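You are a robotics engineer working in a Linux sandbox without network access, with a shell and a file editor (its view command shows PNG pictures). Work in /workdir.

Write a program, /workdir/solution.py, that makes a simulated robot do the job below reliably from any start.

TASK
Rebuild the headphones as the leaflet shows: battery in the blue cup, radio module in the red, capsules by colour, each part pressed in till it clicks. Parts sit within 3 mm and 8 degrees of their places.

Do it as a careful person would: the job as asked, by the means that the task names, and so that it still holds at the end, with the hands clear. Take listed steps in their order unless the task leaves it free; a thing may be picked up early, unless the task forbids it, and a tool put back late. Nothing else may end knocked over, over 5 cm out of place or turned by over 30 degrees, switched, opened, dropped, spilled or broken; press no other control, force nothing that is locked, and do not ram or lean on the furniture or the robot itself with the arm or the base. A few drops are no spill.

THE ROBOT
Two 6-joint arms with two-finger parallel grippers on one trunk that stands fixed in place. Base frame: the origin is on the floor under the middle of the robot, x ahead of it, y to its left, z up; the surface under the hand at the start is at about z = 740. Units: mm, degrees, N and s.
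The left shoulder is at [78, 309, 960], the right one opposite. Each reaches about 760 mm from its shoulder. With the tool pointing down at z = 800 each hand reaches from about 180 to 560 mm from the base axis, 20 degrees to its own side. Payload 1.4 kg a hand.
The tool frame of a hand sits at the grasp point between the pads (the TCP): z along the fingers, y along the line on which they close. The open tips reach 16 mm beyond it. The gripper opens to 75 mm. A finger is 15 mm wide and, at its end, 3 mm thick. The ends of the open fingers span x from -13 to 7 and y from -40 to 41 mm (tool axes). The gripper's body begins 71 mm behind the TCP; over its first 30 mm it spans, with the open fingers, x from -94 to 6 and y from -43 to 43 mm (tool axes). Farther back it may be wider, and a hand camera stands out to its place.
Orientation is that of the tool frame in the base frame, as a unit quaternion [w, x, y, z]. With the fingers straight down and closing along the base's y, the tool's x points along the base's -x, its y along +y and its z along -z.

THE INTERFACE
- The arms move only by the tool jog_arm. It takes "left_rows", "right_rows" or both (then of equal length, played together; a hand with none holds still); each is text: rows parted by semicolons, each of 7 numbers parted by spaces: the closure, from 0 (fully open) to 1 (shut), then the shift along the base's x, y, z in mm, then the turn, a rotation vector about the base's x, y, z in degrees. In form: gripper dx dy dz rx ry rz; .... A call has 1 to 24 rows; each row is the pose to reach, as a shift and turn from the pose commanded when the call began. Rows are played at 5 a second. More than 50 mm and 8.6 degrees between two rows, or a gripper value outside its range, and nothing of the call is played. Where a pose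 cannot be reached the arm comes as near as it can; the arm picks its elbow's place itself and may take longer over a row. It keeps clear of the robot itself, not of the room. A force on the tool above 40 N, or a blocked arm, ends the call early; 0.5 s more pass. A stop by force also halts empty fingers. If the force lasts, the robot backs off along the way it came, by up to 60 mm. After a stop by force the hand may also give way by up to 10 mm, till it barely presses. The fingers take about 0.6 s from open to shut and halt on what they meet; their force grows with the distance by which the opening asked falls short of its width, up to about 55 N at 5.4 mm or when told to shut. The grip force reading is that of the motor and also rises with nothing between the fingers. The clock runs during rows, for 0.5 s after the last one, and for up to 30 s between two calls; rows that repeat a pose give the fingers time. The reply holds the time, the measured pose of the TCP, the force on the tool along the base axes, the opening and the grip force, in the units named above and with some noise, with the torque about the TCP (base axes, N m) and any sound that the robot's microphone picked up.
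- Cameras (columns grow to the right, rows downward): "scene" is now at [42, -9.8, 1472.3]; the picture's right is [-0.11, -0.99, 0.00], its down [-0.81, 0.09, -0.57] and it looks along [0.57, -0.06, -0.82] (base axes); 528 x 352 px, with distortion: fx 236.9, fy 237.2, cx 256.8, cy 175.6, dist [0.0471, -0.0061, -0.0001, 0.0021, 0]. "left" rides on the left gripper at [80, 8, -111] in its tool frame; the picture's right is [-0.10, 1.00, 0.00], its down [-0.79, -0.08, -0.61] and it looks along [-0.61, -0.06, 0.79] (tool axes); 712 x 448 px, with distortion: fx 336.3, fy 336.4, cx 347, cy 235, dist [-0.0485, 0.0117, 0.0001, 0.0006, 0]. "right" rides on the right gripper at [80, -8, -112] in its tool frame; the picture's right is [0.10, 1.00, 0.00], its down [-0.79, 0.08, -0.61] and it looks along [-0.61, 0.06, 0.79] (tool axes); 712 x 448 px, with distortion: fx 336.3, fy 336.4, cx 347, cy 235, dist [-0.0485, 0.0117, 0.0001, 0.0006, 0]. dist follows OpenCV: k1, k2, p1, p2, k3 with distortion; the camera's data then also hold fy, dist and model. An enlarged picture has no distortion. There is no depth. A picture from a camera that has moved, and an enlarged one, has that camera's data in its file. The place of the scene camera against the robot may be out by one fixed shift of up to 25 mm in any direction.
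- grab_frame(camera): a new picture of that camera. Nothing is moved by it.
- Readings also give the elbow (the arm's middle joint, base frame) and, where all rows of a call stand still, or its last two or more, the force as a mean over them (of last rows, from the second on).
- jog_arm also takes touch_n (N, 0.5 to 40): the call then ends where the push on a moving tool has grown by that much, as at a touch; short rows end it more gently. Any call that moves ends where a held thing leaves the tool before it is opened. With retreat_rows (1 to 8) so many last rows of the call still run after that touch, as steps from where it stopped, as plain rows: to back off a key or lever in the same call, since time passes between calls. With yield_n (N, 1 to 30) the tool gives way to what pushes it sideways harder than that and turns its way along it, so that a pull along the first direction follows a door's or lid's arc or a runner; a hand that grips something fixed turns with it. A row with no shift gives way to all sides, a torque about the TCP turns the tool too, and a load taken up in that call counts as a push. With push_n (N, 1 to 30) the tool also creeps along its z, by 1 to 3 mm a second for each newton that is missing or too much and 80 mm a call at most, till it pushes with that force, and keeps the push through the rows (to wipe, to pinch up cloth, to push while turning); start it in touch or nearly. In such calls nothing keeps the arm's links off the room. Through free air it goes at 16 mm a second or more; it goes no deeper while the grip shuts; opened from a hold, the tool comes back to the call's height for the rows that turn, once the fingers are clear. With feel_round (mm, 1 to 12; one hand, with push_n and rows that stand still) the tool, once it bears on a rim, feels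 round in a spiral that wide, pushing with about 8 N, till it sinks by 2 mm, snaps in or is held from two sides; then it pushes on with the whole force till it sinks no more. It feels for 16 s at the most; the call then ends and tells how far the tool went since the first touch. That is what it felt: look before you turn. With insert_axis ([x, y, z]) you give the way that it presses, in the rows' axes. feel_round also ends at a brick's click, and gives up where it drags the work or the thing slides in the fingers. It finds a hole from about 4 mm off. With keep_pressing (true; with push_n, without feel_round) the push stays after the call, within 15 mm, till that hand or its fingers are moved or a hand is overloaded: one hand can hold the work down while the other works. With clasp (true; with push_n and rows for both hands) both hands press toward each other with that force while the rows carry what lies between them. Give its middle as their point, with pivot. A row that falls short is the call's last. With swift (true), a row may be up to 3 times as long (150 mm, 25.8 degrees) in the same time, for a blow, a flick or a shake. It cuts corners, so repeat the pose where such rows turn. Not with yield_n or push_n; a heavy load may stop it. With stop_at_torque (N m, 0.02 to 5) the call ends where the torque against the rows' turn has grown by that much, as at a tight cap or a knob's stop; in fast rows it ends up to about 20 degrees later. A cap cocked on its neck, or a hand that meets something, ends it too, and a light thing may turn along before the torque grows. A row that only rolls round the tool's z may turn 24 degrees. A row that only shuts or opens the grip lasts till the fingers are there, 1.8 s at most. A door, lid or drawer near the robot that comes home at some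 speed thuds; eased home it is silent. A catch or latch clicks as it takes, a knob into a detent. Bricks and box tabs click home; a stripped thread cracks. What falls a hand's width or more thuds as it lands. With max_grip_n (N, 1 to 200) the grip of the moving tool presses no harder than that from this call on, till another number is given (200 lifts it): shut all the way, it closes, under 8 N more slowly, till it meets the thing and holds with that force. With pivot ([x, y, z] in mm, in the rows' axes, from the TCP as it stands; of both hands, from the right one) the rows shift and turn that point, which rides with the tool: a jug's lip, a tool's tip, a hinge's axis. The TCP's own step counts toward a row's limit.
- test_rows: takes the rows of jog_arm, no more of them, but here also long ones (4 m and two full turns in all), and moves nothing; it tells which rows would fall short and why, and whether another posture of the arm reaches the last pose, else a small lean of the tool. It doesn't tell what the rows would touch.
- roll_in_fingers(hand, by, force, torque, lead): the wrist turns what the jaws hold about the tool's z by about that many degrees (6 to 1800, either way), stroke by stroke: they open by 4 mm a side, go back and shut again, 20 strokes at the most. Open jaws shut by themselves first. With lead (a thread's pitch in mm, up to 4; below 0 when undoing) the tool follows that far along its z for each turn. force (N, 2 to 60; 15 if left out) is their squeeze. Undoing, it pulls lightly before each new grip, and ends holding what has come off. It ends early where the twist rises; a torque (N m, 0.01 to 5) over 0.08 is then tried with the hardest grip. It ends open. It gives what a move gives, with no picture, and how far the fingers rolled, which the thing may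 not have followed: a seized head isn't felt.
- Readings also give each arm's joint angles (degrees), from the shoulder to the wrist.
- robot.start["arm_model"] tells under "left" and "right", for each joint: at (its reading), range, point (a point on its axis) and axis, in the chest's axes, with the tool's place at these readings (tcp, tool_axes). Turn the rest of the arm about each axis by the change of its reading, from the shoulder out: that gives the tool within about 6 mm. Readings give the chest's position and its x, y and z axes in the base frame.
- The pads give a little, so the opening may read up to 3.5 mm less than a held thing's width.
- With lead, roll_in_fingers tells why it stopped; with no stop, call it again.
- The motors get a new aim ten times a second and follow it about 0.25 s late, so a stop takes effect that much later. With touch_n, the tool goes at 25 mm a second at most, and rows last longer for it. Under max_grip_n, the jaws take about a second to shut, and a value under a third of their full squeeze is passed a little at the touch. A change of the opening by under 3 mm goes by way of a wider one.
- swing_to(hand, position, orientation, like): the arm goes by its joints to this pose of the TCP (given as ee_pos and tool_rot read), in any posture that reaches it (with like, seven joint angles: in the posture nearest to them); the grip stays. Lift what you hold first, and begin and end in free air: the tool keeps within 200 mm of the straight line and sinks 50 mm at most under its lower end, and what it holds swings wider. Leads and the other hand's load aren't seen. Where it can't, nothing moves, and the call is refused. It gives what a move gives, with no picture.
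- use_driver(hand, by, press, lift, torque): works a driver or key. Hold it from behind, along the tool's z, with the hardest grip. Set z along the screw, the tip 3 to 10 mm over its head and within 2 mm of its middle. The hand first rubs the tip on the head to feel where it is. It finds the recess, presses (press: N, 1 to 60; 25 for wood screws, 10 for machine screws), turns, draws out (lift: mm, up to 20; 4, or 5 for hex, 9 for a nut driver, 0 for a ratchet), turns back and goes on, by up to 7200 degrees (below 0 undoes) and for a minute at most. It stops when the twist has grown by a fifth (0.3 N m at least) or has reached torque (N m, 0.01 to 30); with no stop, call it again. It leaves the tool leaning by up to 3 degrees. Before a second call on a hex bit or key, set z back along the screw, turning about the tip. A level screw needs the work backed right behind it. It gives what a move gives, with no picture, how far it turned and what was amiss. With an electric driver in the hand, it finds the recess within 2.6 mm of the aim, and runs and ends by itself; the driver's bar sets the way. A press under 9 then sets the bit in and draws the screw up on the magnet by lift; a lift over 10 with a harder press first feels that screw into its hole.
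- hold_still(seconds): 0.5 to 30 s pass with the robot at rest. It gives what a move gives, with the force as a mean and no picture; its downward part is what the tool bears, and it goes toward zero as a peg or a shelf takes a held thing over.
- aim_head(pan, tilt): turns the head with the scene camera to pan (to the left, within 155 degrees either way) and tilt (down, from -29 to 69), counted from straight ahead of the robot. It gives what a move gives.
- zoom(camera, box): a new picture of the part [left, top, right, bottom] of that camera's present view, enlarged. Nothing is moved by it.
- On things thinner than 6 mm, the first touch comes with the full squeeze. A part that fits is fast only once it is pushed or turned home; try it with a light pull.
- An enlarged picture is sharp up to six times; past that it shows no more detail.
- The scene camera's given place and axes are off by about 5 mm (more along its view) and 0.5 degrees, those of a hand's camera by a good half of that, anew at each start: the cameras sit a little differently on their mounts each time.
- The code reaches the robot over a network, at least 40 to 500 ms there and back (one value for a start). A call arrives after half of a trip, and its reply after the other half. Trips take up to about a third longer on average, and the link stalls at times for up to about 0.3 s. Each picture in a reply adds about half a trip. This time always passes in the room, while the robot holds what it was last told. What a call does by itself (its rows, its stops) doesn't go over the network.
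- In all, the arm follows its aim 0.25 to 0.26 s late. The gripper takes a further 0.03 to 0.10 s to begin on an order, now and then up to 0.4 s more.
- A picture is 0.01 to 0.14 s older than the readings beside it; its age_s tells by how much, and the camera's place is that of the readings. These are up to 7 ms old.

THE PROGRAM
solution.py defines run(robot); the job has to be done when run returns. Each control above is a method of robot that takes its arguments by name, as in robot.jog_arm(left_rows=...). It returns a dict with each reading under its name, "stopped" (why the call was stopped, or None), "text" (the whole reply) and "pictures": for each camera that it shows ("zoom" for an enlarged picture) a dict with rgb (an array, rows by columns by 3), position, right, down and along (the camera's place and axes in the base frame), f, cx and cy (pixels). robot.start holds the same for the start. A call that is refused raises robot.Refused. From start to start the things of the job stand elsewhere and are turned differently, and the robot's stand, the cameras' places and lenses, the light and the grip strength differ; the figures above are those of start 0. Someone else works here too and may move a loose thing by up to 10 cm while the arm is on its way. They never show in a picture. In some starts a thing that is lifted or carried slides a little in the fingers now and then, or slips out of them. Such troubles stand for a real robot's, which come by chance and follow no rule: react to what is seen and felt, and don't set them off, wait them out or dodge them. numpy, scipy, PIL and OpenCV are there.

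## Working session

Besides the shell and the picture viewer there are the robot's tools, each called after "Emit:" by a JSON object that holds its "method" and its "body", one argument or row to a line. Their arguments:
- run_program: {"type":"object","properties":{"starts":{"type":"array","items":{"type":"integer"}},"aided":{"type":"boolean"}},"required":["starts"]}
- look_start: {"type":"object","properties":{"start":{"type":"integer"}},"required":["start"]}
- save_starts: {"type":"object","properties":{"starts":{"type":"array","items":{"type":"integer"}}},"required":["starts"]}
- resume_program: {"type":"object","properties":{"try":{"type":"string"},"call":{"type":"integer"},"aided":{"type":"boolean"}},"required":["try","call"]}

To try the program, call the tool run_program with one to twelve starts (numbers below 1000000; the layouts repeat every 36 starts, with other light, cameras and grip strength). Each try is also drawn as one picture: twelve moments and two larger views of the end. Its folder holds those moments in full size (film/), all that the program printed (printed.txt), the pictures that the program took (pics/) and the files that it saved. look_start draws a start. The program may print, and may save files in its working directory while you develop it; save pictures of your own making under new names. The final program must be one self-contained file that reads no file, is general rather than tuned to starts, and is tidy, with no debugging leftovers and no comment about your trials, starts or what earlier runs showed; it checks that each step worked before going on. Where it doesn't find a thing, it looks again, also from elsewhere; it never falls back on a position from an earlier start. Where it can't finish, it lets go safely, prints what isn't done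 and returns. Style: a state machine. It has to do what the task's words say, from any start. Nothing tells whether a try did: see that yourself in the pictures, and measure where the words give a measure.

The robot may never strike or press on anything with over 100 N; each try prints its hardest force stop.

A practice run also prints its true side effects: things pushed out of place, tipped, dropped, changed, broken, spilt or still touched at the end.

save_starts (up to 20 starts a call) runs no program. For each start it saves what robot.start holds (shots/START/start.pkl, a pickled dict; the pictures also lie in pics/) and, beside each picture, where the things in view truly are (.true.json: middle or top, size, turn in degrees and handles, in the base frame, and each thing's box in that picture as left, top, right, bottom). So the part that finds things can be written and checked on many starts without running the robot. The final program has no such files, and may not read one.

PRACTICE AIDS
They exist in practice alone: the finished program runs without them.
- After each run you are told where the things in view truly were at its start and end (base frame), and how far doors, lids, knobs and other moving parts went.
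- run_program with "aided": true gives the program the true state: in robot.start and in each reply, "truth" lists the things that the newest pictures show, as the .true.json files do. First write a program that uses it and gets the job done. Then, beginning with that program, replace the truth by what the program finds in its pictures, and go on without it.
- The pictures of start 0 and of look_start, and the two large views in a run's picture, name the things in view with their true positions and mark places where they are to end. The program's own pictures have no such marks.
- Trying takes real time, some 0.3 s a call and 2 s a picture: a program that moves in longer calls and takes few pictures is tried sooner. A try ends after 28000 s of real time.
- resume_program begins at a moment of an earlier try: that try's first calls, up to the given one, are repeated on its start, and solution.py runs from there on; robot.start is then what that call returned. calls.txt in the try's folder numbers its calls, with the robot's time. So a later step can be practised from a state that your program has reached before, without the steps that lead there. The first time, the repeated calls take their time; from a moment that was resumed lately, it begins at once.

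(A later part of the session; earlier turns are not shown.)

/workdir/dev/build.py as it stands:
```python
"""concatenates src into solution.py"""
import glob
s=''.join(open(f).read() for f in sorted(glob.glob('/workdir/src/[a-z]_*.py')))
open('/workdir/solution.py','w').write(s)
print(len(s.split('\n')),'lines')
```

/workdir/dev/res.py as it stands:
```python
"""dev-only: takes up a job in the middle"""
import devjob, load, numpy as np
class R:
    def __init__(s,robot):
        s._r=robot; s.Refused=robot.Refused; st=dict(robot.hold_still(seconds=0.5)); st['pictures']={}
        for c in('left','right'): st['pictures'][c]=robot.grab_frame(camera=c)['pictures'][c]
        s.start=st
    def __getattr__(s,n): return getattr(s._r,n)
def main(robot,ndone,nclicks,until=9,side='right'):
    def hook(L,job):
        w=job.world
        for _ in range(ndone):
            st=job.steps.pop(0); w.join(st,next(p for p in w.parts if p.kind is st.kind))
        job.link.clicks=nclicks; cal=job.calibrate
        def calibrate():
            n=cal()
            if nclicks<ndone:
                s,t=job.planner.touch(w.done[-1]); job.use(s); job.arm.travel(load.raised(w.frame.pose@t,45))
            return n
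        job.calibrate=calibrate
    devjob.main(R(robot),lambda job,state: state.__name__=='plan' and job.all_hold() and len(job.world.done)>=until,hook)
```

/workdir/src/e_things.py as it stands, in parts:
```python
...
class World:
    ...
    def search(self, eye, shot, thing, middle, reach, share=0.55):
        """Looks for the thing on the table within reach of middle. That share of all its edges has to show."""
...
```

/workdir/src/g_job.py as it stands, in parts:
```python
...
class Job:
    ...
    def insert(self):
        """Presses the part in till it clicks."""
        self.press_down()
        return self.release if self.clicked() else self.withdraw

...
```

Emit:
{"method": "resume_program", "body": {
  "try": "040_start5015",
  "call": 319,
  "aided": true
}}

```text
start 5015: the program ran to its end; ended at 579 s after 70 calls; force stops 0; side effects: none; picture: runs/041_start5015/film.png
truly, at the start (base frame, mm): bare headphone frame middle [564.0, -96.0, 753.0], turned -92.0 degrees; headphone battery middle [363.0, 34.0, 746.0], turned -9.0 degrees; radio module middle [356.0, -221.0, 746.0], turned -160.0 degrees; baffle ring middle [480.0, 169.0, 748.0], turned -76.0 degrees; blue speaker capsule middle [359.0, 176.0, 748.0], turned 0.0 degrees; ear pad middle [620.0, 115.0, 753.0], turned -94.0 degrees; baffle ring middle [510.0, -279.0, 748.0], turned -96.0 degrees; red speaker capsule middle [365.0, -310.0, 748.0], turned -168.0 degrees; ear pad middle [638.0, -291.0, 753.0], turned -8.0 degrees; headband cushion middle [398.0, -72.0, 753.0], turned 4.0 degrees; wheelhouse roof middle [495.0, -472.0, 751.0], turned -70.0 degrees; wheelhouse middle [480.0, -545.0, 755.0], turned -105.0 degrees; blue tape gun middle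 [514.0, 349.0, 769.0], turned 10.0 degrees
truly, at the end (base frame, mm): bare headphone frame middle [565.0, -103.0, 753.0], turned -92.0 degrees; baffle ring middle [511.0, -38.0, 769.0], turned -27.0 degrees; blue speaker capsule middle [511.0, -38.0, 778.0], turned -13.0 degrees; ear pad middle [511.0, -38.0, 788.0], turned -118.0 degrees; baffle ring middle [507.0, -164.0, 769.0], turned -109.0 degrees; red speaker capsule middle [507.0, -164.0, 778.0], turned -120.0 degrees; ear pad middle [507.0, -164.0, 788.0], turned -65.0 degrees; headband cushion middle [398.0, -72.0, 753.0], turned 4.0 degrees; brown carton back bottom flap middle [406.0, 590.0, 751.0], turned to 0.0 degrees (shut 90.0, open 0.0); brown carton back wall middle [490.0, 590.0, 751.0], turned to 178.0 degrees (shut 90.0, open 0.0); wheelhouse roof middle [495.0, -472.0, 751.0], turned -70.0 degrees; brown carton front bottom flap middle [406.0, 730.0, 742.0], turned to 0.0 degrees (shut 90.0, open 0.0); headphone leaflet middle [837.0, -163.0, 873.0], turned -90.0 degrees; brown carton left bottom flap middle [410.0, 760.0, 748.0], turned to 0.0 degrees (shut 90.0, open 0.0); blue tape gun middle [514.0, 349.0, 769.0], turned 10.0 degrees; brown carton back top flap middle [574.0, 590.0, 751.0], turned to 0.0 degrees (shut 90.0, open 0.0)
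truly, parts that move: brown carton right bottom flap turns from 90 (shut) to 0 (open) degrees: -0 at the start, -0 to -0 on the way, -0 at the end; brown carton back bottom flap turns from 90 (shut) to 0 (open) degrees: 0 at the start, 0 to 0 on the way, 0 at the end; brown carton right wall turns from 90 (shut) to 0 (open) degrees: 2 at the start, 2 to 2 on the way, 2 at the end; brown carton back wall turns from 90 (shut) to 0 (open) degrees: 178 at the start, 178 to 178 on the way, 178 at the end; brown carton right top flap turns from 90 (shut) to 0 (open) degrees: -0 at the start, -0 to -0 on the way, -0 at the end; brown carton front bottom flap turns from 90 (shut) to 0 (open) degrees: 0 at the start, 0 to 0 on the way, 0 at the end; brown carton left bottom flap turns from 90 (shut) to 0 (open) degrees: 0 at the start, 0 to 0 on the way, 0 at the end; brown carton back top flap turns from 90 (shut) to 0 (open) degrees: 0 at the start, 0 to 0 on the way, 0 at the end
A catch has given, and is pressed home again.
```

```bash
cd /workdir/runs/041_start5015; n=$(grep -n "STATE reseat" log.txt | head -1 | cut -d: -f1); sed -n "$((n-6)),+70p" log.txt | cut -c1-190; cd /workdir; cat > solution.py <<'F'
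import sys; sys.path.insert(0,'/workdir/dev')
import res
def run(robot): res.main(robot,2,1,3)
F
```

```text
  #36 grab_frame right
    confirm frame True share 0.77 n 306 chi 6 [-1.9  1.4  0.9 -0.3 -0.3  0.1] at [ 515.2 -102.   740. ] -92.1
  #37 t536 r n1 [0.00 -0.1 0.0 10.5 -0.0 -0.0 0.0]  [481.3, -85.2, 845.4] F [-4.0, -2.2, -0.8] o 75.0  
  #38 t540 r n12 [0.00 -5.7 -101.4 -2.5 8.0 13.2 -29.1]  [476.2, -186.3, 842.9] F [2.9, 0.7, -0.8] o 75.0  
    travel [ 2.4 -0.7  8.2  0.2 -1.1 -0.9]
STATE plan real 85
STATE reseat real 85
  #39 t541 r n1 [1.00 0.0 0.0 13.7 0.0 0.0 0.0]  [474.8, -185.9, 855.1] F [0.0, -0.2, -0.7] o 0.0  
  #40 t543 r n6 [1.00 2.4 -0.6 -6.0 0.2 -1.1 -0.9]  [478.5, -185.6, 853.8] F [-9.7, -1.3, -0.7] o 0.0  
    travel [ 0.1 -1.4 -3.3 -0.1  0.2  0.2]
  #42 grab_frame right
    confirm frame True share 0.67 n 272 chi 4 [1.4 0.7 0.7 0.3 0.1 0.2] at [ 514.7 -102.3  740. ] -92.1
  #43 t545 r n1 [1.00 0.2 -2.4 -2.8 -0.2 0.0 0.3]  [479.7, -187.2, 854.0] F [7.7, 2.1, 0.4] o 0.0  
  #44 t546 r n1 [1.00 -0.6 -0.8 -2.1 -0.1 0.1 0.2]  [478.7, -188.2, 850.4] F [1.1, -0.1, 0.3] o 0.0  
  #45 t548 r n3 [1.00 0.0 0.0 -8.0 0.0 0.0 0.0]  [480.2, -188.4, 845.2] F [-5.2, -0.2, -0.1] o 0.0  
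  #46 t549 r n3 [1.00 0.0 0.0 -8.0 0.0 0.0 0.0]  [480.1, -188.2, 837.9] F [0.1, 0.9, 1.4] o 0.0  
  #47 t550 r n3 [1.00 0.0 0.0 -8.0 0.0 0.0 0.0]  [480.2, -189.0, 829.3] F [0.5, -0.8, 0.5] o 0.0  
  #48 t551 r n3 [1.00 0.0 0.0 -8.0 0.0 0.0 0.0]  [481.1, -188.6, 820.9] F [-0.7, 1.2, 0.5] o 0.0  
  #49 t553 r n3 [1.00 0.0 0.0 -8.0 0.0 0.0 0.0]  [480.3, -188.4, 816.0] F [0.6, 0.0, 2.6] o 0.0  
  #50 t554 r n3 [1.00 0.0 0.0 -8.0 0.0 0.0 0.0]  [480.2, -188.4, 815.8] F [3.6, -0.3, 5.7] o 0.0  
  #51 t556 r n5 [1.00 0.0 0.0 -11.1 0.0 0.0 0.0]  [480.1, -187.6, 815.4] F [1.8, -1.5, 10.3] o 0.0  
  #52 t558 r n8 [1.00 2.5 1.3 70.4 0.9 -0.6 -0.3]  [480.7, -188.3, 855.0] F [-0.3, 0.2, -0.5] o 0.0  
  #53 t562 r n16 [1.00 24.7 18.3 -19.4 -0.6 -9.4 60.2]  [508.3, -170.5, 846.6] F [-0.1, -0.5, 0.7] o 0.0  
    travel [-3.6  3.3 -6.3 -0.5  0.6  0.8]
  #55 grab_frame right
    confirm frame True share 0.73 n 333 chi 2 [-0.5 -0.1  0.6 -0.2  0.2  0.1] at [ 515.  -102.1  740. ] -92.0
  #56 t565 r n2 [1.00 -3.4 3.5 -5.8 -0.4 0.7 0.8]  [503.5, -167.0, 837.9] F [-8.7, -2.5, -1.0] o 0.0  
  #57 t566 r n1 [1.00 1.0 -0.2 2.2 0.0 -0.0 0.1]  [504.1, -167.1, 839.0] F [-6.5, -1.4, -0.3] o 0.0  
  #58 t567 r n3 [1.00 0.0 0.0 -8.0 0.0 0.0 0.0]  [505.5, -165.8, 834.2] F [7.4, 1.7, 1.2] o 0.0  
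  #59 t568 r n3 [1.00 0.0 0.0 -8.0 0.0 0.0 0.0]  [505.1, -166.2, 825.0] F [9.9, 3.1, 0.8] o 0.0  
  #60 t570 r n3 [1.00 0.0 0.0 -8.0 0.0 0.0 0.0]  [505.3, -167.4, 817.3] F [1.9, 0.2, 1.2] o 0.0  
  #61 t571 r n3 [1.00 0.0 0.0 -8.0 0.0 0.0 0.0]  [504.6, -166.8, 809.5] F [0.9, 1.0, 0.5] o 0.0  
  #62 t572 r n3 [1.00 0.0 0.0 -8.0 0.0 0.0 0.0]  [505.2, -167.0, 801.6] F [-0.3, -0.3, 0.7] o 0.0  
  #63 t573 r n2 [1.00 0.0 0.0 -5.4 0.0 0.0 0.0]  [505.7, -166.6, 800.7] F [-3.3, 0.0, 3.2] o 0.0  ['heard: snap']
  #64 t574 r n2 [1.00 0.0 0.0 -4.6 0.0 0.0 0.0]  [505.5, -166.2, 800.4] F [-3.9, -1.4, 5.2] o 0.0  
  #65 t575 r n2 [1.00 0.0 0.0 -4.3 0.0 0.0 0.0]  [506.0, -167.6, 801.0] F [8.6, 3.5, 5.0] o 0.0  
  #66 t576 r n2 [1.00 0.0 0.0 -4.8 0.0 0.0 0.0]  [505.8, -167.6, 800.6] F [4.2, 0.9, 10.6] o 0.0  
  #67 t579 r n7 [1.00 0.3 -0.3 61.5 0.0 -0.2 0.1]  [503.9, -168.6, 836.2] F [10.4, 2.7, -0.7] o 0.0  
END real 128 cpu 10
```

Emit:
{"method": "resume_program", "body": {
  "try": "040_start61",
  "call": 172,
  "aided": true
}}

```text
start 61: the program ran to its end; ended at 454 s after 100 calls; force stops 0; side effects: none; picture: runs/042_start61/film.png
truly, at the start (base frame, mm): bare headphone frame middle [584.0, 36.0, 753.0], turned -87.0 degrees; headphone battery middle [384.0, 178.0, 746.0], turned 88.0 degrees; radio module middle [393.0, -79.0, 746.0], turned -130.0 degrees; baffle ring middle [494.0, 273.0, 748.0], turned -106.0 degrees; blue speaker capsule middle [399.0, 259.0, 748.0], turned -180.0 degrees; ear pad middle [648.0, 213.0, 753.0], turned -96.0 degrees; baffle ring middle [399.0, 40.0, 748.0], turned -63.0 degrees; red speaker capsule middle [362.0, -210.0, 748.0], turned 177.0 degrees; ear pad middle [582.0, -166.0, 753.0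], turned 168.0 degrees; headband cushion middle [438.0, -162.0, 753.0], turned -51.0 degrees; wheelhouse middle [480.0, -395.0, 755.0], turned -105.0 degrees; wheelhouse roof middle [495.0, -322.0, 751.0], turned -70.0 degrees; model sea base middle [522.0, -620.0, 756.0], turned -90.0 degrees; blue tape gun middle [514.0, 499.0, 769.0], turned 10.0 degrees; deckhouse middle [625.0, -365.0, 755.0], turned -28.0 degrees
truly, at the end (base frame, mm): bare headphone frame middle [590.0, 41.0, 753.0], turned -85.0 degrees; headphone battery middle [528.0, 99.0, 751.0], turned 95.0 degrees; radio module middle [540.0, -27.0, 751.0], turned -85.0 degrees; baffle ring middle [528.0, 99.0, 769.0], turned 172.0 degrees; blue speaker capsule middle [399.0, 259.0, 748.0], turned -180.0 degrees; ear pad middle [648.0, 213.0, 753.0], turned -96.0 degrees; baffle ring middle [399.0, 40.0, 748.0], turned -63.0 degrees; red speaker capsule middle [362.0, -210.0, 748.0], turned 177.0 degrees; ear pad middle [582.0, -166.0, 753.0], turned 168.0 degrees; headband cushion middle [438.0, -162.0, 753.0], turned -51.0 degrees; wheelhouse middle [480.0, -395.0, 755.0], turned -105.0 degrees; headphone leaflet middle [836.0, 59.0, 873.0], turned -85.0 degrees; model sea base middle [522.0, -620.0, 756.0], turned -90.0 degrees; wheelhouse roof middle [495.0, -322.0, 751.0], turned -70.0 degrees; blue tape gun middle [514.0, 499.0, 769.0], turned 10.0 degrees; deckhouse middle [625.0, -365.0, 755.0], turned -28.0 degrees
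truly, parts that move: brown carton back wall turns from 90 (shut) to 0 (open) degrees: 178 at the start, 178 to 178 on the way, 178 at the end; brown carton right top flap turns from 90 (shut) to 0 (open) degrees: -0 at the start, -0 to -0 on the way, -0 at the end; brown carton back top flap turns from 90 (shut) to 0 (open) degrees: 0 at the start, 0 to 0 on the way, 0 at the end; brown carton back bottom flap turns from 90 (shut) to 0 (open) degrees: 0 at the start, 0 to 0 on the way, 0 at the end; brown carton right wall turns from 90 (shut) to 0 (open) degrees: 2 at the start, 2 to 2 on the way, 2 at the end; brown carton right bottom flap turns from 90 (shut) to 0 (open) degrees: -0 at the start, -0 to -0 on the way, -0 at the end
A catch has given, and is pressed home again.
```

```bash
cd /workdir/runs/042_start61; n=$(grep -n "STATE reseat" log.txt | head -1 | cut -d: -f1); sed -n "$((n)),+24p" log.txt | cut -c1-190; cd /workdir; cat > solution.py <<'F'
import sys; sys.path.insert(0,'/workdir/dev')
import res
def run(robot): res.main(robot,2,2,4)
F
```

```text
STATE reseat real 87
  #40 t377 r n3 [1.00 0.0 -0.0 43.8 0.0 -0.0 -0.0]  [528.6, -32.7, 843.6] F [-0.9, -0.3, -0.9] o 0.0  
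  #41 t379 r n7 [1.00 2.1 -4.9 -43.6 0.1 0.7 0.4]  [534.0, -36.7, 809.8] F [4.5, 2.9, 1.0] o 0.0  
    travel [-0.6  0.1 -1.7 -0.3  0.1 -0.3]
  #43 grab_frame right
    confirm frame True share 0.80 n 322 chi 3 [ 0.3  0.1  0.1 -0.2 -0.3 -0.1] at [526.6  35.1 740. ] -86.7
  #44 t382 r n3 [1.00 0.0 0.0 -8.0 0.0 0.0 0.0]  [533.6, -37.0, 801.0] F [-6.8, -3.8, 1.3] o 0.0  
  #45 t384 r n3 [1.00 0.0 0.0 -8.0 0.0 0.0 0.0]  [534.8, -36.5, 795.2] F [-0.7, 0.4, 1.9] o 0.0  
  #46 t385 r n3 [1.00 0.0 0.0 -8.0 0.0 0.0 0.0]  [534.6, -36.9, 785.1] F [-1.6, 0.4, 0.5] o 0.0  
  #47 t386 r n3 [1.00 0.0 0.0 -8.0 0.0 0.0 0.0]  [533.5, -37.3, 777.7] F [-4.3, -2.0, 1.8] o 0.0  
  #48 t388 r n3 [1.00 0.0 0.0 -8.0 0.0 0.0 0.0]  [534.8, -37.1, 770.4] F [3.9, 2.5, 0.0] o 0.0  
  #49 t389 r n2 [1.00 0.0 0.0 -6.9 0.0 0.0 0.0]  [535.9, -36.6, 769.8] F [6.6, 5.0, 2.3] o 0.0  ['heard: snap']
  #50 t390 r n2 [1.00 0.0 0.0 -6.4 0.0 0.0 0.0]  [538.2, -35.2, 769.3] F [-0.2, 0.5, 3.5] o 0.0  
  #51 t391 r n2 [1.00 0.0 0.0 -6.1 0.0 0.0 0.0]  [540.0, -33.4, 768.9] F [1.3, 1.2, 4.8] o 0.0  
  #52 t394 r n7 [1.00 6.3 3.2 63.4 0.7 -1.6 0.2]  [538.1, -34.5, 804.2] F [12.4, 7.2, -1.8] o 0.0  
STATE plan real 105
STATE approach real 105 left baffle ring 27.5 pitch 0 blue 
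  #53 t396 r n7 [1.00 -15.3 -8.3 93.0 -0.5 0.8 -0.0]  [523.2, -43.1, 896.8] F [-8.4, -5.2, -1.4] o 0.0  
  #54 t401 r n24 [1.00 -270.4 -463.3 33.0 11.1 27.3 -47.9]  [256.1, -506.1, 933.3] F [1.4, -1.8, 0.4] o 0.0  
  #55 t403 r n4 [1.00 0.0 0.0 0.0 0.0 0.0 0.0]  [256.0, -506.0, 933.3] F [2.7, -0.9, 0.3] o 0.0  
    travel [-1.9  0.5  6.6  0.  -0.4 -0. ]
  #56 t408 l n20 [0.39 229.0 -302.9 -125.3 1.8 0.6 -65.9]  [486.1, 238.3, 815.4] F [-4.0, 1.9, 2.0] o 45.5  
    travel [ 1.9  1.1 -3.3 -0.1  0.3 -1.3]
  #58 grab_frame left
    confirm baffle ring True share 1.00 n 163 chi 7 [-2.8  2.1  0.1  0.   0.1 -0. ] at [489.3 273.5 740. ] -2.6
```

Emit:
{"method": "resume_program", "body": {
  "try": "040_start5003",
  "call": 130,
  "aided": true
}}

```text
start 5003: the program ran to its end; ended at 375 s after 117 calls; force stops 0; side effects: none; picture: runs/043_start5003/film.png
truly, at the start (base frame, mm): bare headphone frame middle [590.0, -33.0, 753.0], turned -87.0 degrees; headphone battery middle [435.0, 48.0, 746.0], turned 73.0 degrees; radio module middle [434.0, -83.0, 746.0], turned -12.0 degrees; baffle ring middle [583.0, 152.0, 748.0], turned 80.0 degrees; blue speaker capsule middle [388.0, 229.0, 748.0], turned -58.0 degrees; ear pad middle [588.0, 279.0, 753.0], turned -104.0 degrees; baffle ring middle [483.0, -217.0, 748.0], turned 155.0 degrees; red speaker capsule middle [363.0, -205.0, 748.0], turned 138.0 degrees; ear pad middle [628.0, -234.0, 753.0], turned -134.0 degrees; headband cushion middle [437.0, 136.0, 753.0], turned 161.0 degrees; blue tape gun middle [514.0, 449.0, 769.0], turned 10.0 degrees; brown carton right bottom flap middle [410.0, 660.0, 744.0], turned to -0.0 degrees (shut 90.0, open 0.0); brown carton back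 bottom flap middle [406.0, 690.0, 751.0], turned to 0.0 degrees (shut 90.0, open 0.0); wheelhouse roof middle [495.0, -372.0, 751.0], turned -70.0 degrees; brown carton back wall middle [490.0, 690.0, 751.0], turned to 178.0 degrees (shut 90.0, open 0.0); wheelhouse middle [480.0, -445.0, 755.0], turned -105.0 degrees
truly, at the end (base frame, mm): bare headphone frame middle [588.0, -31.0, 753.0], turned -86.0 degrees; headphone battery middle [528.0, 28.0, 751.0], turned 94.0 degrees; radio module middle [536.0, -97.0, 751.0], turned -87.0 degrees; baffle ring middle [528.0, 28.0, 769.0], turned 45.0 degrees; blue speaker capsule middle [388.0, 229.0, 748.0], turned -58.0 degrees; ear pad middle [588.0, 279.0, 753.0], turned -104.0 degrees; baffle ring middle [536.0, -97.0, 769.0], turned -130.0 degrees; red speaker capsule middle [363.0, -205.0, 748.0], turned 138.0 degrees; ear pad middle [628.0, -234.0, 753.0], turned -134.0 degrees; headband cushion middle [437.0, 136.0, 753.0], turned 161.0 degrees; wheelhouse roof middle [495.0, -372.0, 751.0], turned -70.0 degrees; brown carton right bottom flap middle [410.0, 660.0, 744.0], turned to -0.0 degrees (shut 90.0, open 0.0); brown carton back bottom flap middle [406.0, 690.0, 751.0], turned to 0.0 degrees (shut 90.0, open 0.0); deckhouse middle [625.0, -415.0, 755.0], turned -28.0 degrees; blue tape gun middle [514.0, 449.0, 769.0], turned 10.0 degrees; brown carton right wall middle [490.0, 660.0, 744.0], turned to 2.0 degrees (shut 90.0, open 0.0)
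truly, parts that move: brown carton right bottom flap turns from 90 (shut) to 0 (open) degrees: -0 at the start, -0 to -0 on the way, -0 at the end; brown carton back bottom flap turns from 90 (shut) to 0 (open) degrees: 0 at the start, 0 to 0 on the way, 0 at the end; brown carton back wall turns from 90 (shut) to 0 (open) degrees: 178 at the start, 178 to 178 on the way, 178 at the end; brown carton front bottom flap turns from 90 (shut) to 0 (open) degrees: 0 at the start, 0 to 0 on the way, 0 at the end; brown carton right wall turns from 90 (shut) to 0 (open) degrees: 2 at the start, 2 to 2 on the way, 2 at the end
```

```bash
cd /workdir; python3 dev/brief.py 043 | cut -c1-400; grep -v "^  #\|travel \[" runs/043_start5003/log.txt | sed -n 12,70p | cut -c1-150
```

```text
043_start5003 
 baffle ri l19 NOTE slid [ 0.6 0. -0.5 -1. -0.2 0.2] insert: snap [baffle ri r0] END real 215 cpu 13
    confirm frame True share 0.61 n 262 chi 1 [ 0.9 -0.9  1.7  0.1 -0.2 -2.1] at [534.8 -34.  740. ] -86.6
    confirm frame True share 0.65 n 282 chi 1 [ 1.4 -0.9  0.9  0.  -0.  -0.2] at [534.9 -34.8 740. ] -86.7
    confirm frame True share 0.60 n 252 chi 3 [ 1.2 -2.1  0.7 -0.3 -0.2 -0.3] at [535.1 -35.2 740. ] -86.6
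    mount True [-0.51 -0.88 -5.1  -0.12 -0.02  0.01]
    confirm frame True share 0.59 n 250 chi 1 [-2.7 -0.5  3.3  1.5 -1.1  2.2] at [533.8 -33.7 740. ] -86.5
    confirm frame True share 0.61 n 240 chi 1 [-1.4  0.7 -0.6  0.  -0.   0.1] at [533.4 -33.6 740. ] -86.5
    confirm frame True share 0.62 n 258 chi 1 [ 0.   0.5  0.3  0.3  0.  -0.1] at [533.4 -33.7 740. ] -86.4
STATE plan real 86
STATE hunt real 86
    confirm frame True share 0.71 n 338 chi 0 [ 0.1  0.1 -0.1  0.1 -0.   0. ] at [533.3 -33.5 740. ] -86.4
    confirm baffle ring True share 1.00 n 175 chi 0 [-0.   0.   0.  -0.  -0.2 -0. ] at [ 483.1 -215.1  740. ] 1.0
    confirm blue capsule True share 0.96 n 107 chi 0 [ 0.   0.  -0.1 -0.   0.1  0. ] at [384.6 230.1 740. ] -0.8
    confirm red capsule True share 0.96 n 108 chi 0 [ 0.  -0.  -0.   0.   0.1  0. ] at [ 363.1 -204.3  740. ] -0.0
    confirm ear pad True share 0.95 n 90 chi 1 [-0.   0.1 -0.1 -0.   0.2 -0. ] at [ 629.9 -230.2  740. ] -7.1
    confirm ear pad True share 0.86 n 83 chi 0 [ 0.1 -0.  -0.  -0.   0.1 -0. ] at [584.2 282.4 740. ] -1.1
    confirm cushion True share 0.96 n 69 chi 0 [-0.  -0.1 -0.1 -0.  -0.   0.1] at [434.5 137.3 740. ] -18.5
    search baffle ring False at [500.   0. 740.] 0.0 cpu 0.2
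STATE plan real 98
STATE scan real 98
    search baffle ring False at [500.   0. 740.] 0.0 cpu 0.0
    NOTE aloft baffle ring True 0.99 140 [532.3  20.6 764.  -10.2  -4.6  -8.4] cpu 0.6
STATE plan real 107
STATE approach real 107 left baffle ring 27.5 pitch 19 blue 
    confirm baffle ring True share 0.99 n 176 chi 1 [-0.8 -0.1 -0.4 -0.3 -0.   0. ] at [532.2  20.9 763.6] -8.4
    around cushion False at [434.8 137.9 740. ] -18.6 cpu 0.6
    confirm baffle ring True share 0.98 n 166 chi 0 [-0.2  0.2  0.2  0.  -0.  -0. ] at [532.5  21.5 763.5] -8.1
    around cushion False at [434.6 137.8 740. ] -18.6 cpu 0.5
STATE grasp real 118
STATE lift real 122
    held True share 0.96 n 151 change [ 0.6  0.  -0.5 -1.  -0.2  0.2] vs nominal [ 0.   0.  -0.7 -1.  -0.2  0.2]
    NOTE slid [ 0.6  0.  -0.5 -1.  -0.2  0.2]
STATE carry real 127
STATE align real 131
    confirm frame True share 0.72 n 144 chi 20 [ 0.  -0.7  0.1  0.1 -0.1  1. ] at [533.3 -32.9 740. ] -86.5
STATE align real 136
    confirm frame True share 0.75 n 141 chi 5 [-0.  -0.2 -0.2  0.1  0.1  0.4] at [533.3 -32.8 740. ] -86.5
STATE insert real 139
        rest [-1.6  0.8 -8.3  0.2  0.1 -0. ] lag [ 1.9 -0.9  1.5]
        rest [-0.8 -0.1 -5.2  0.1  0.1 -0.1] lag [2.5 0.1 0.4]
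        rest [-0.9  0.7 -4.4  0.1  0.  -0. ] lag [ 2.6 -1.3  1.7]
        rest [ 0.  -0.  -1.3  0.1  0.  -0. ] lag [2.9 0.1 0.5]
        rest [ 0.3 -0.   0.4  0.2  0.1 -0. ] lag [ 1.9 -1.   0.8]
        rest [ 0.3 -0.   0.2  0.2  0.1 -0. ] lag [ 1.9 -0.8  3. ]
        rest [ 0.   0.1  0.4  0.2  0.1 -0. ] lag [ 2.  -0.8  4.9]
        rest [ 0.5 -0.1  0.9  0.2  0.1 -0. ] lag [ 1.4 -0.9  6.3]
STATE release real 148
STATE inspect real 153
    confirm frame True share 0.86 n 357 chi 13 [-0.1 -0.6  0.2  0.2 -0.7  0.2] at [532.3 -32.2 740. ] -86.2
    CLICKED True off [0.1 0 0 0 0 0]
    TRUTH bare headphone frame [588.0, -32.0, 753.0] -86.0 0 [740.0, 766.0] [ 0. 56. 13.]
    TRUTH baffle ring [528.0, 28.0, 769.0] 45.0 0 [761.0, 777.0] [-64.    0.3  29. ]
STATE plan real 155
STATE approach real 155 right baffle ring 27.5 pitch 0 red 
    confirm baffle ring True share 1.00 n 164 chi 1 [ 0.5  0.1 -1.   0.  -0.1 -0. ] at [ 482.6 -214.6  740. ] 1.4
    around red capsule False at [ 362.4 -203.4  740. ] 1.0 cpu 0.1
    confirm baffle ring True share 1.00 n 160 chi 1 [-0.3 -0.5 -0.3  0.  -0.1 -0. ] at [ 482.2 -214.6  740. ] 1.7
    around red capsule False at [ 362.2 -203.5  740. ] 1.0 cpu 0.1
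STATE grasp real 173
STATE lift real 176
```

```bash
cd /workdir; python3 dev/build.py; python3 -c "
import ast,sys
src=open('solution.py').read(); ast.parse(src); import solution; print('ok')
t=ast.parse(src)
defs=[n.name for n in ast.walk(t) if isinstance(n,(ast.FunctionDef,ast.ClassDef))]+[x.id for n in t.body if isinstance(n,ast.Assign) for tg in n.targets for x in ast.walk(tg) if isinstance(x,ast.Name)]
import re
print([d for d in defs if len(re.findall(r'\b'+d+r'\b',src))<2])
"; python3 -m pyflakes solution.py 2>&1 | head; awk 'length>120' solution.py; grep -n "open(\|truth\|import " solution.py; cp solution.py final_candidate3.py; rm -rf src_bak10; cp -r src src_bak10; diff final_candidate2.py solution.py | grep -c '^[<>]'; ls dev
```

```text
1957 lines
ok
['run', '__add__']
python3.13: No module named pyflakes
11:import re
12:from dataclasses import dataclass, field
13:from itertools import product
15:import cv2
16:import numpy as np
17:from scipy.linalg import block_diag
18:from scipy.spatial.transform import Rotation
130
__pycache__
blind.py
brief.py
build.py
c1.py
deck.pkl
devjob.py
devlog.py
devsol.sh
drop.py
e1.py
e1_0.pkl
e1_5.pkl
e1_7.pkl
e2.py
e20.py
e21.py
e3.py
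e4.py
e5.py
e6.py
e7.py
e8.py
ed.py
f1.py
f2.py
g1.pkl
g1.py
g2.py
g3.py
geo.py
h1.py
h2.py
k1.py
k2.py
l2.py
lay.py
lib.py
load.py
mont.py
off.py
p.py
p1.py
q1.py
r1.py
r2.py
r3.py
res.py
rs.py
rs2.py
rs2_new.pkl
rs2_old.pkl
rs3.py
rs4.pkl
rs4.py
rs5.py
s1.py
s2.py
show.sh
sp.py
sv.py
tr.sh
x1.py
x2.py
y1.py
```

```bash
cd /workdir; python3 - <<'F'
import symtable,builtins,solution,re
src=open('solution.py').read()
def walk(t):
    for s in t.get_symbols():
        if s.is_global() and s.is_referenced() and not hasattr(solution,s.get_name()) and not hasattr(builtins,s.get_name()): print('undefined',t.get_name(),s.get_name())
        if t.get_type()=='function' and s.is_local() and s.is_assigned() and not s.is_referenced() and not s.is_parameter() and s.get_name()!='_' and not any(s.get_name() in c.get_identifiers() for c in t.get_children()): print('unused',t.get_name(),s.get_name())
    for c in t.get_children(): walk(c)
walk(symtable.symtable(src,'s','exec'))
attrs=set(re.findall(r'self\.(\w+)',src))
for a in sorted(attrs):
    if not re.search(r'def %s\b|self\.%s\b[^\n(]*=[^=]|^\s+%s(:| =)'%(a,a,a),src,re.M): print('attr?',a)
F
```

```text
undefined top step
undefined top radius
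undefined top point
undefined top sign
undefined top start
undefined top end
undefined top outward
undefined top count
undefined top colour
undefined top y
undefined top x
undefined top yaw
undefined top cup
undefined top tilt
undefined top way
undefined top z
unused moved shift
unused genexpr i
unused block corner
unused finger_bodies z
unused finger_bodies thickness
unused search others
unused search yaws
unused search x
unused costs rolled
unused outlook holds
unused outlook seats
unused relay there
unused shift_frame middle
unused pull radius
unused pull bearing
unused missing at_hand
unused find_slot yaw
```

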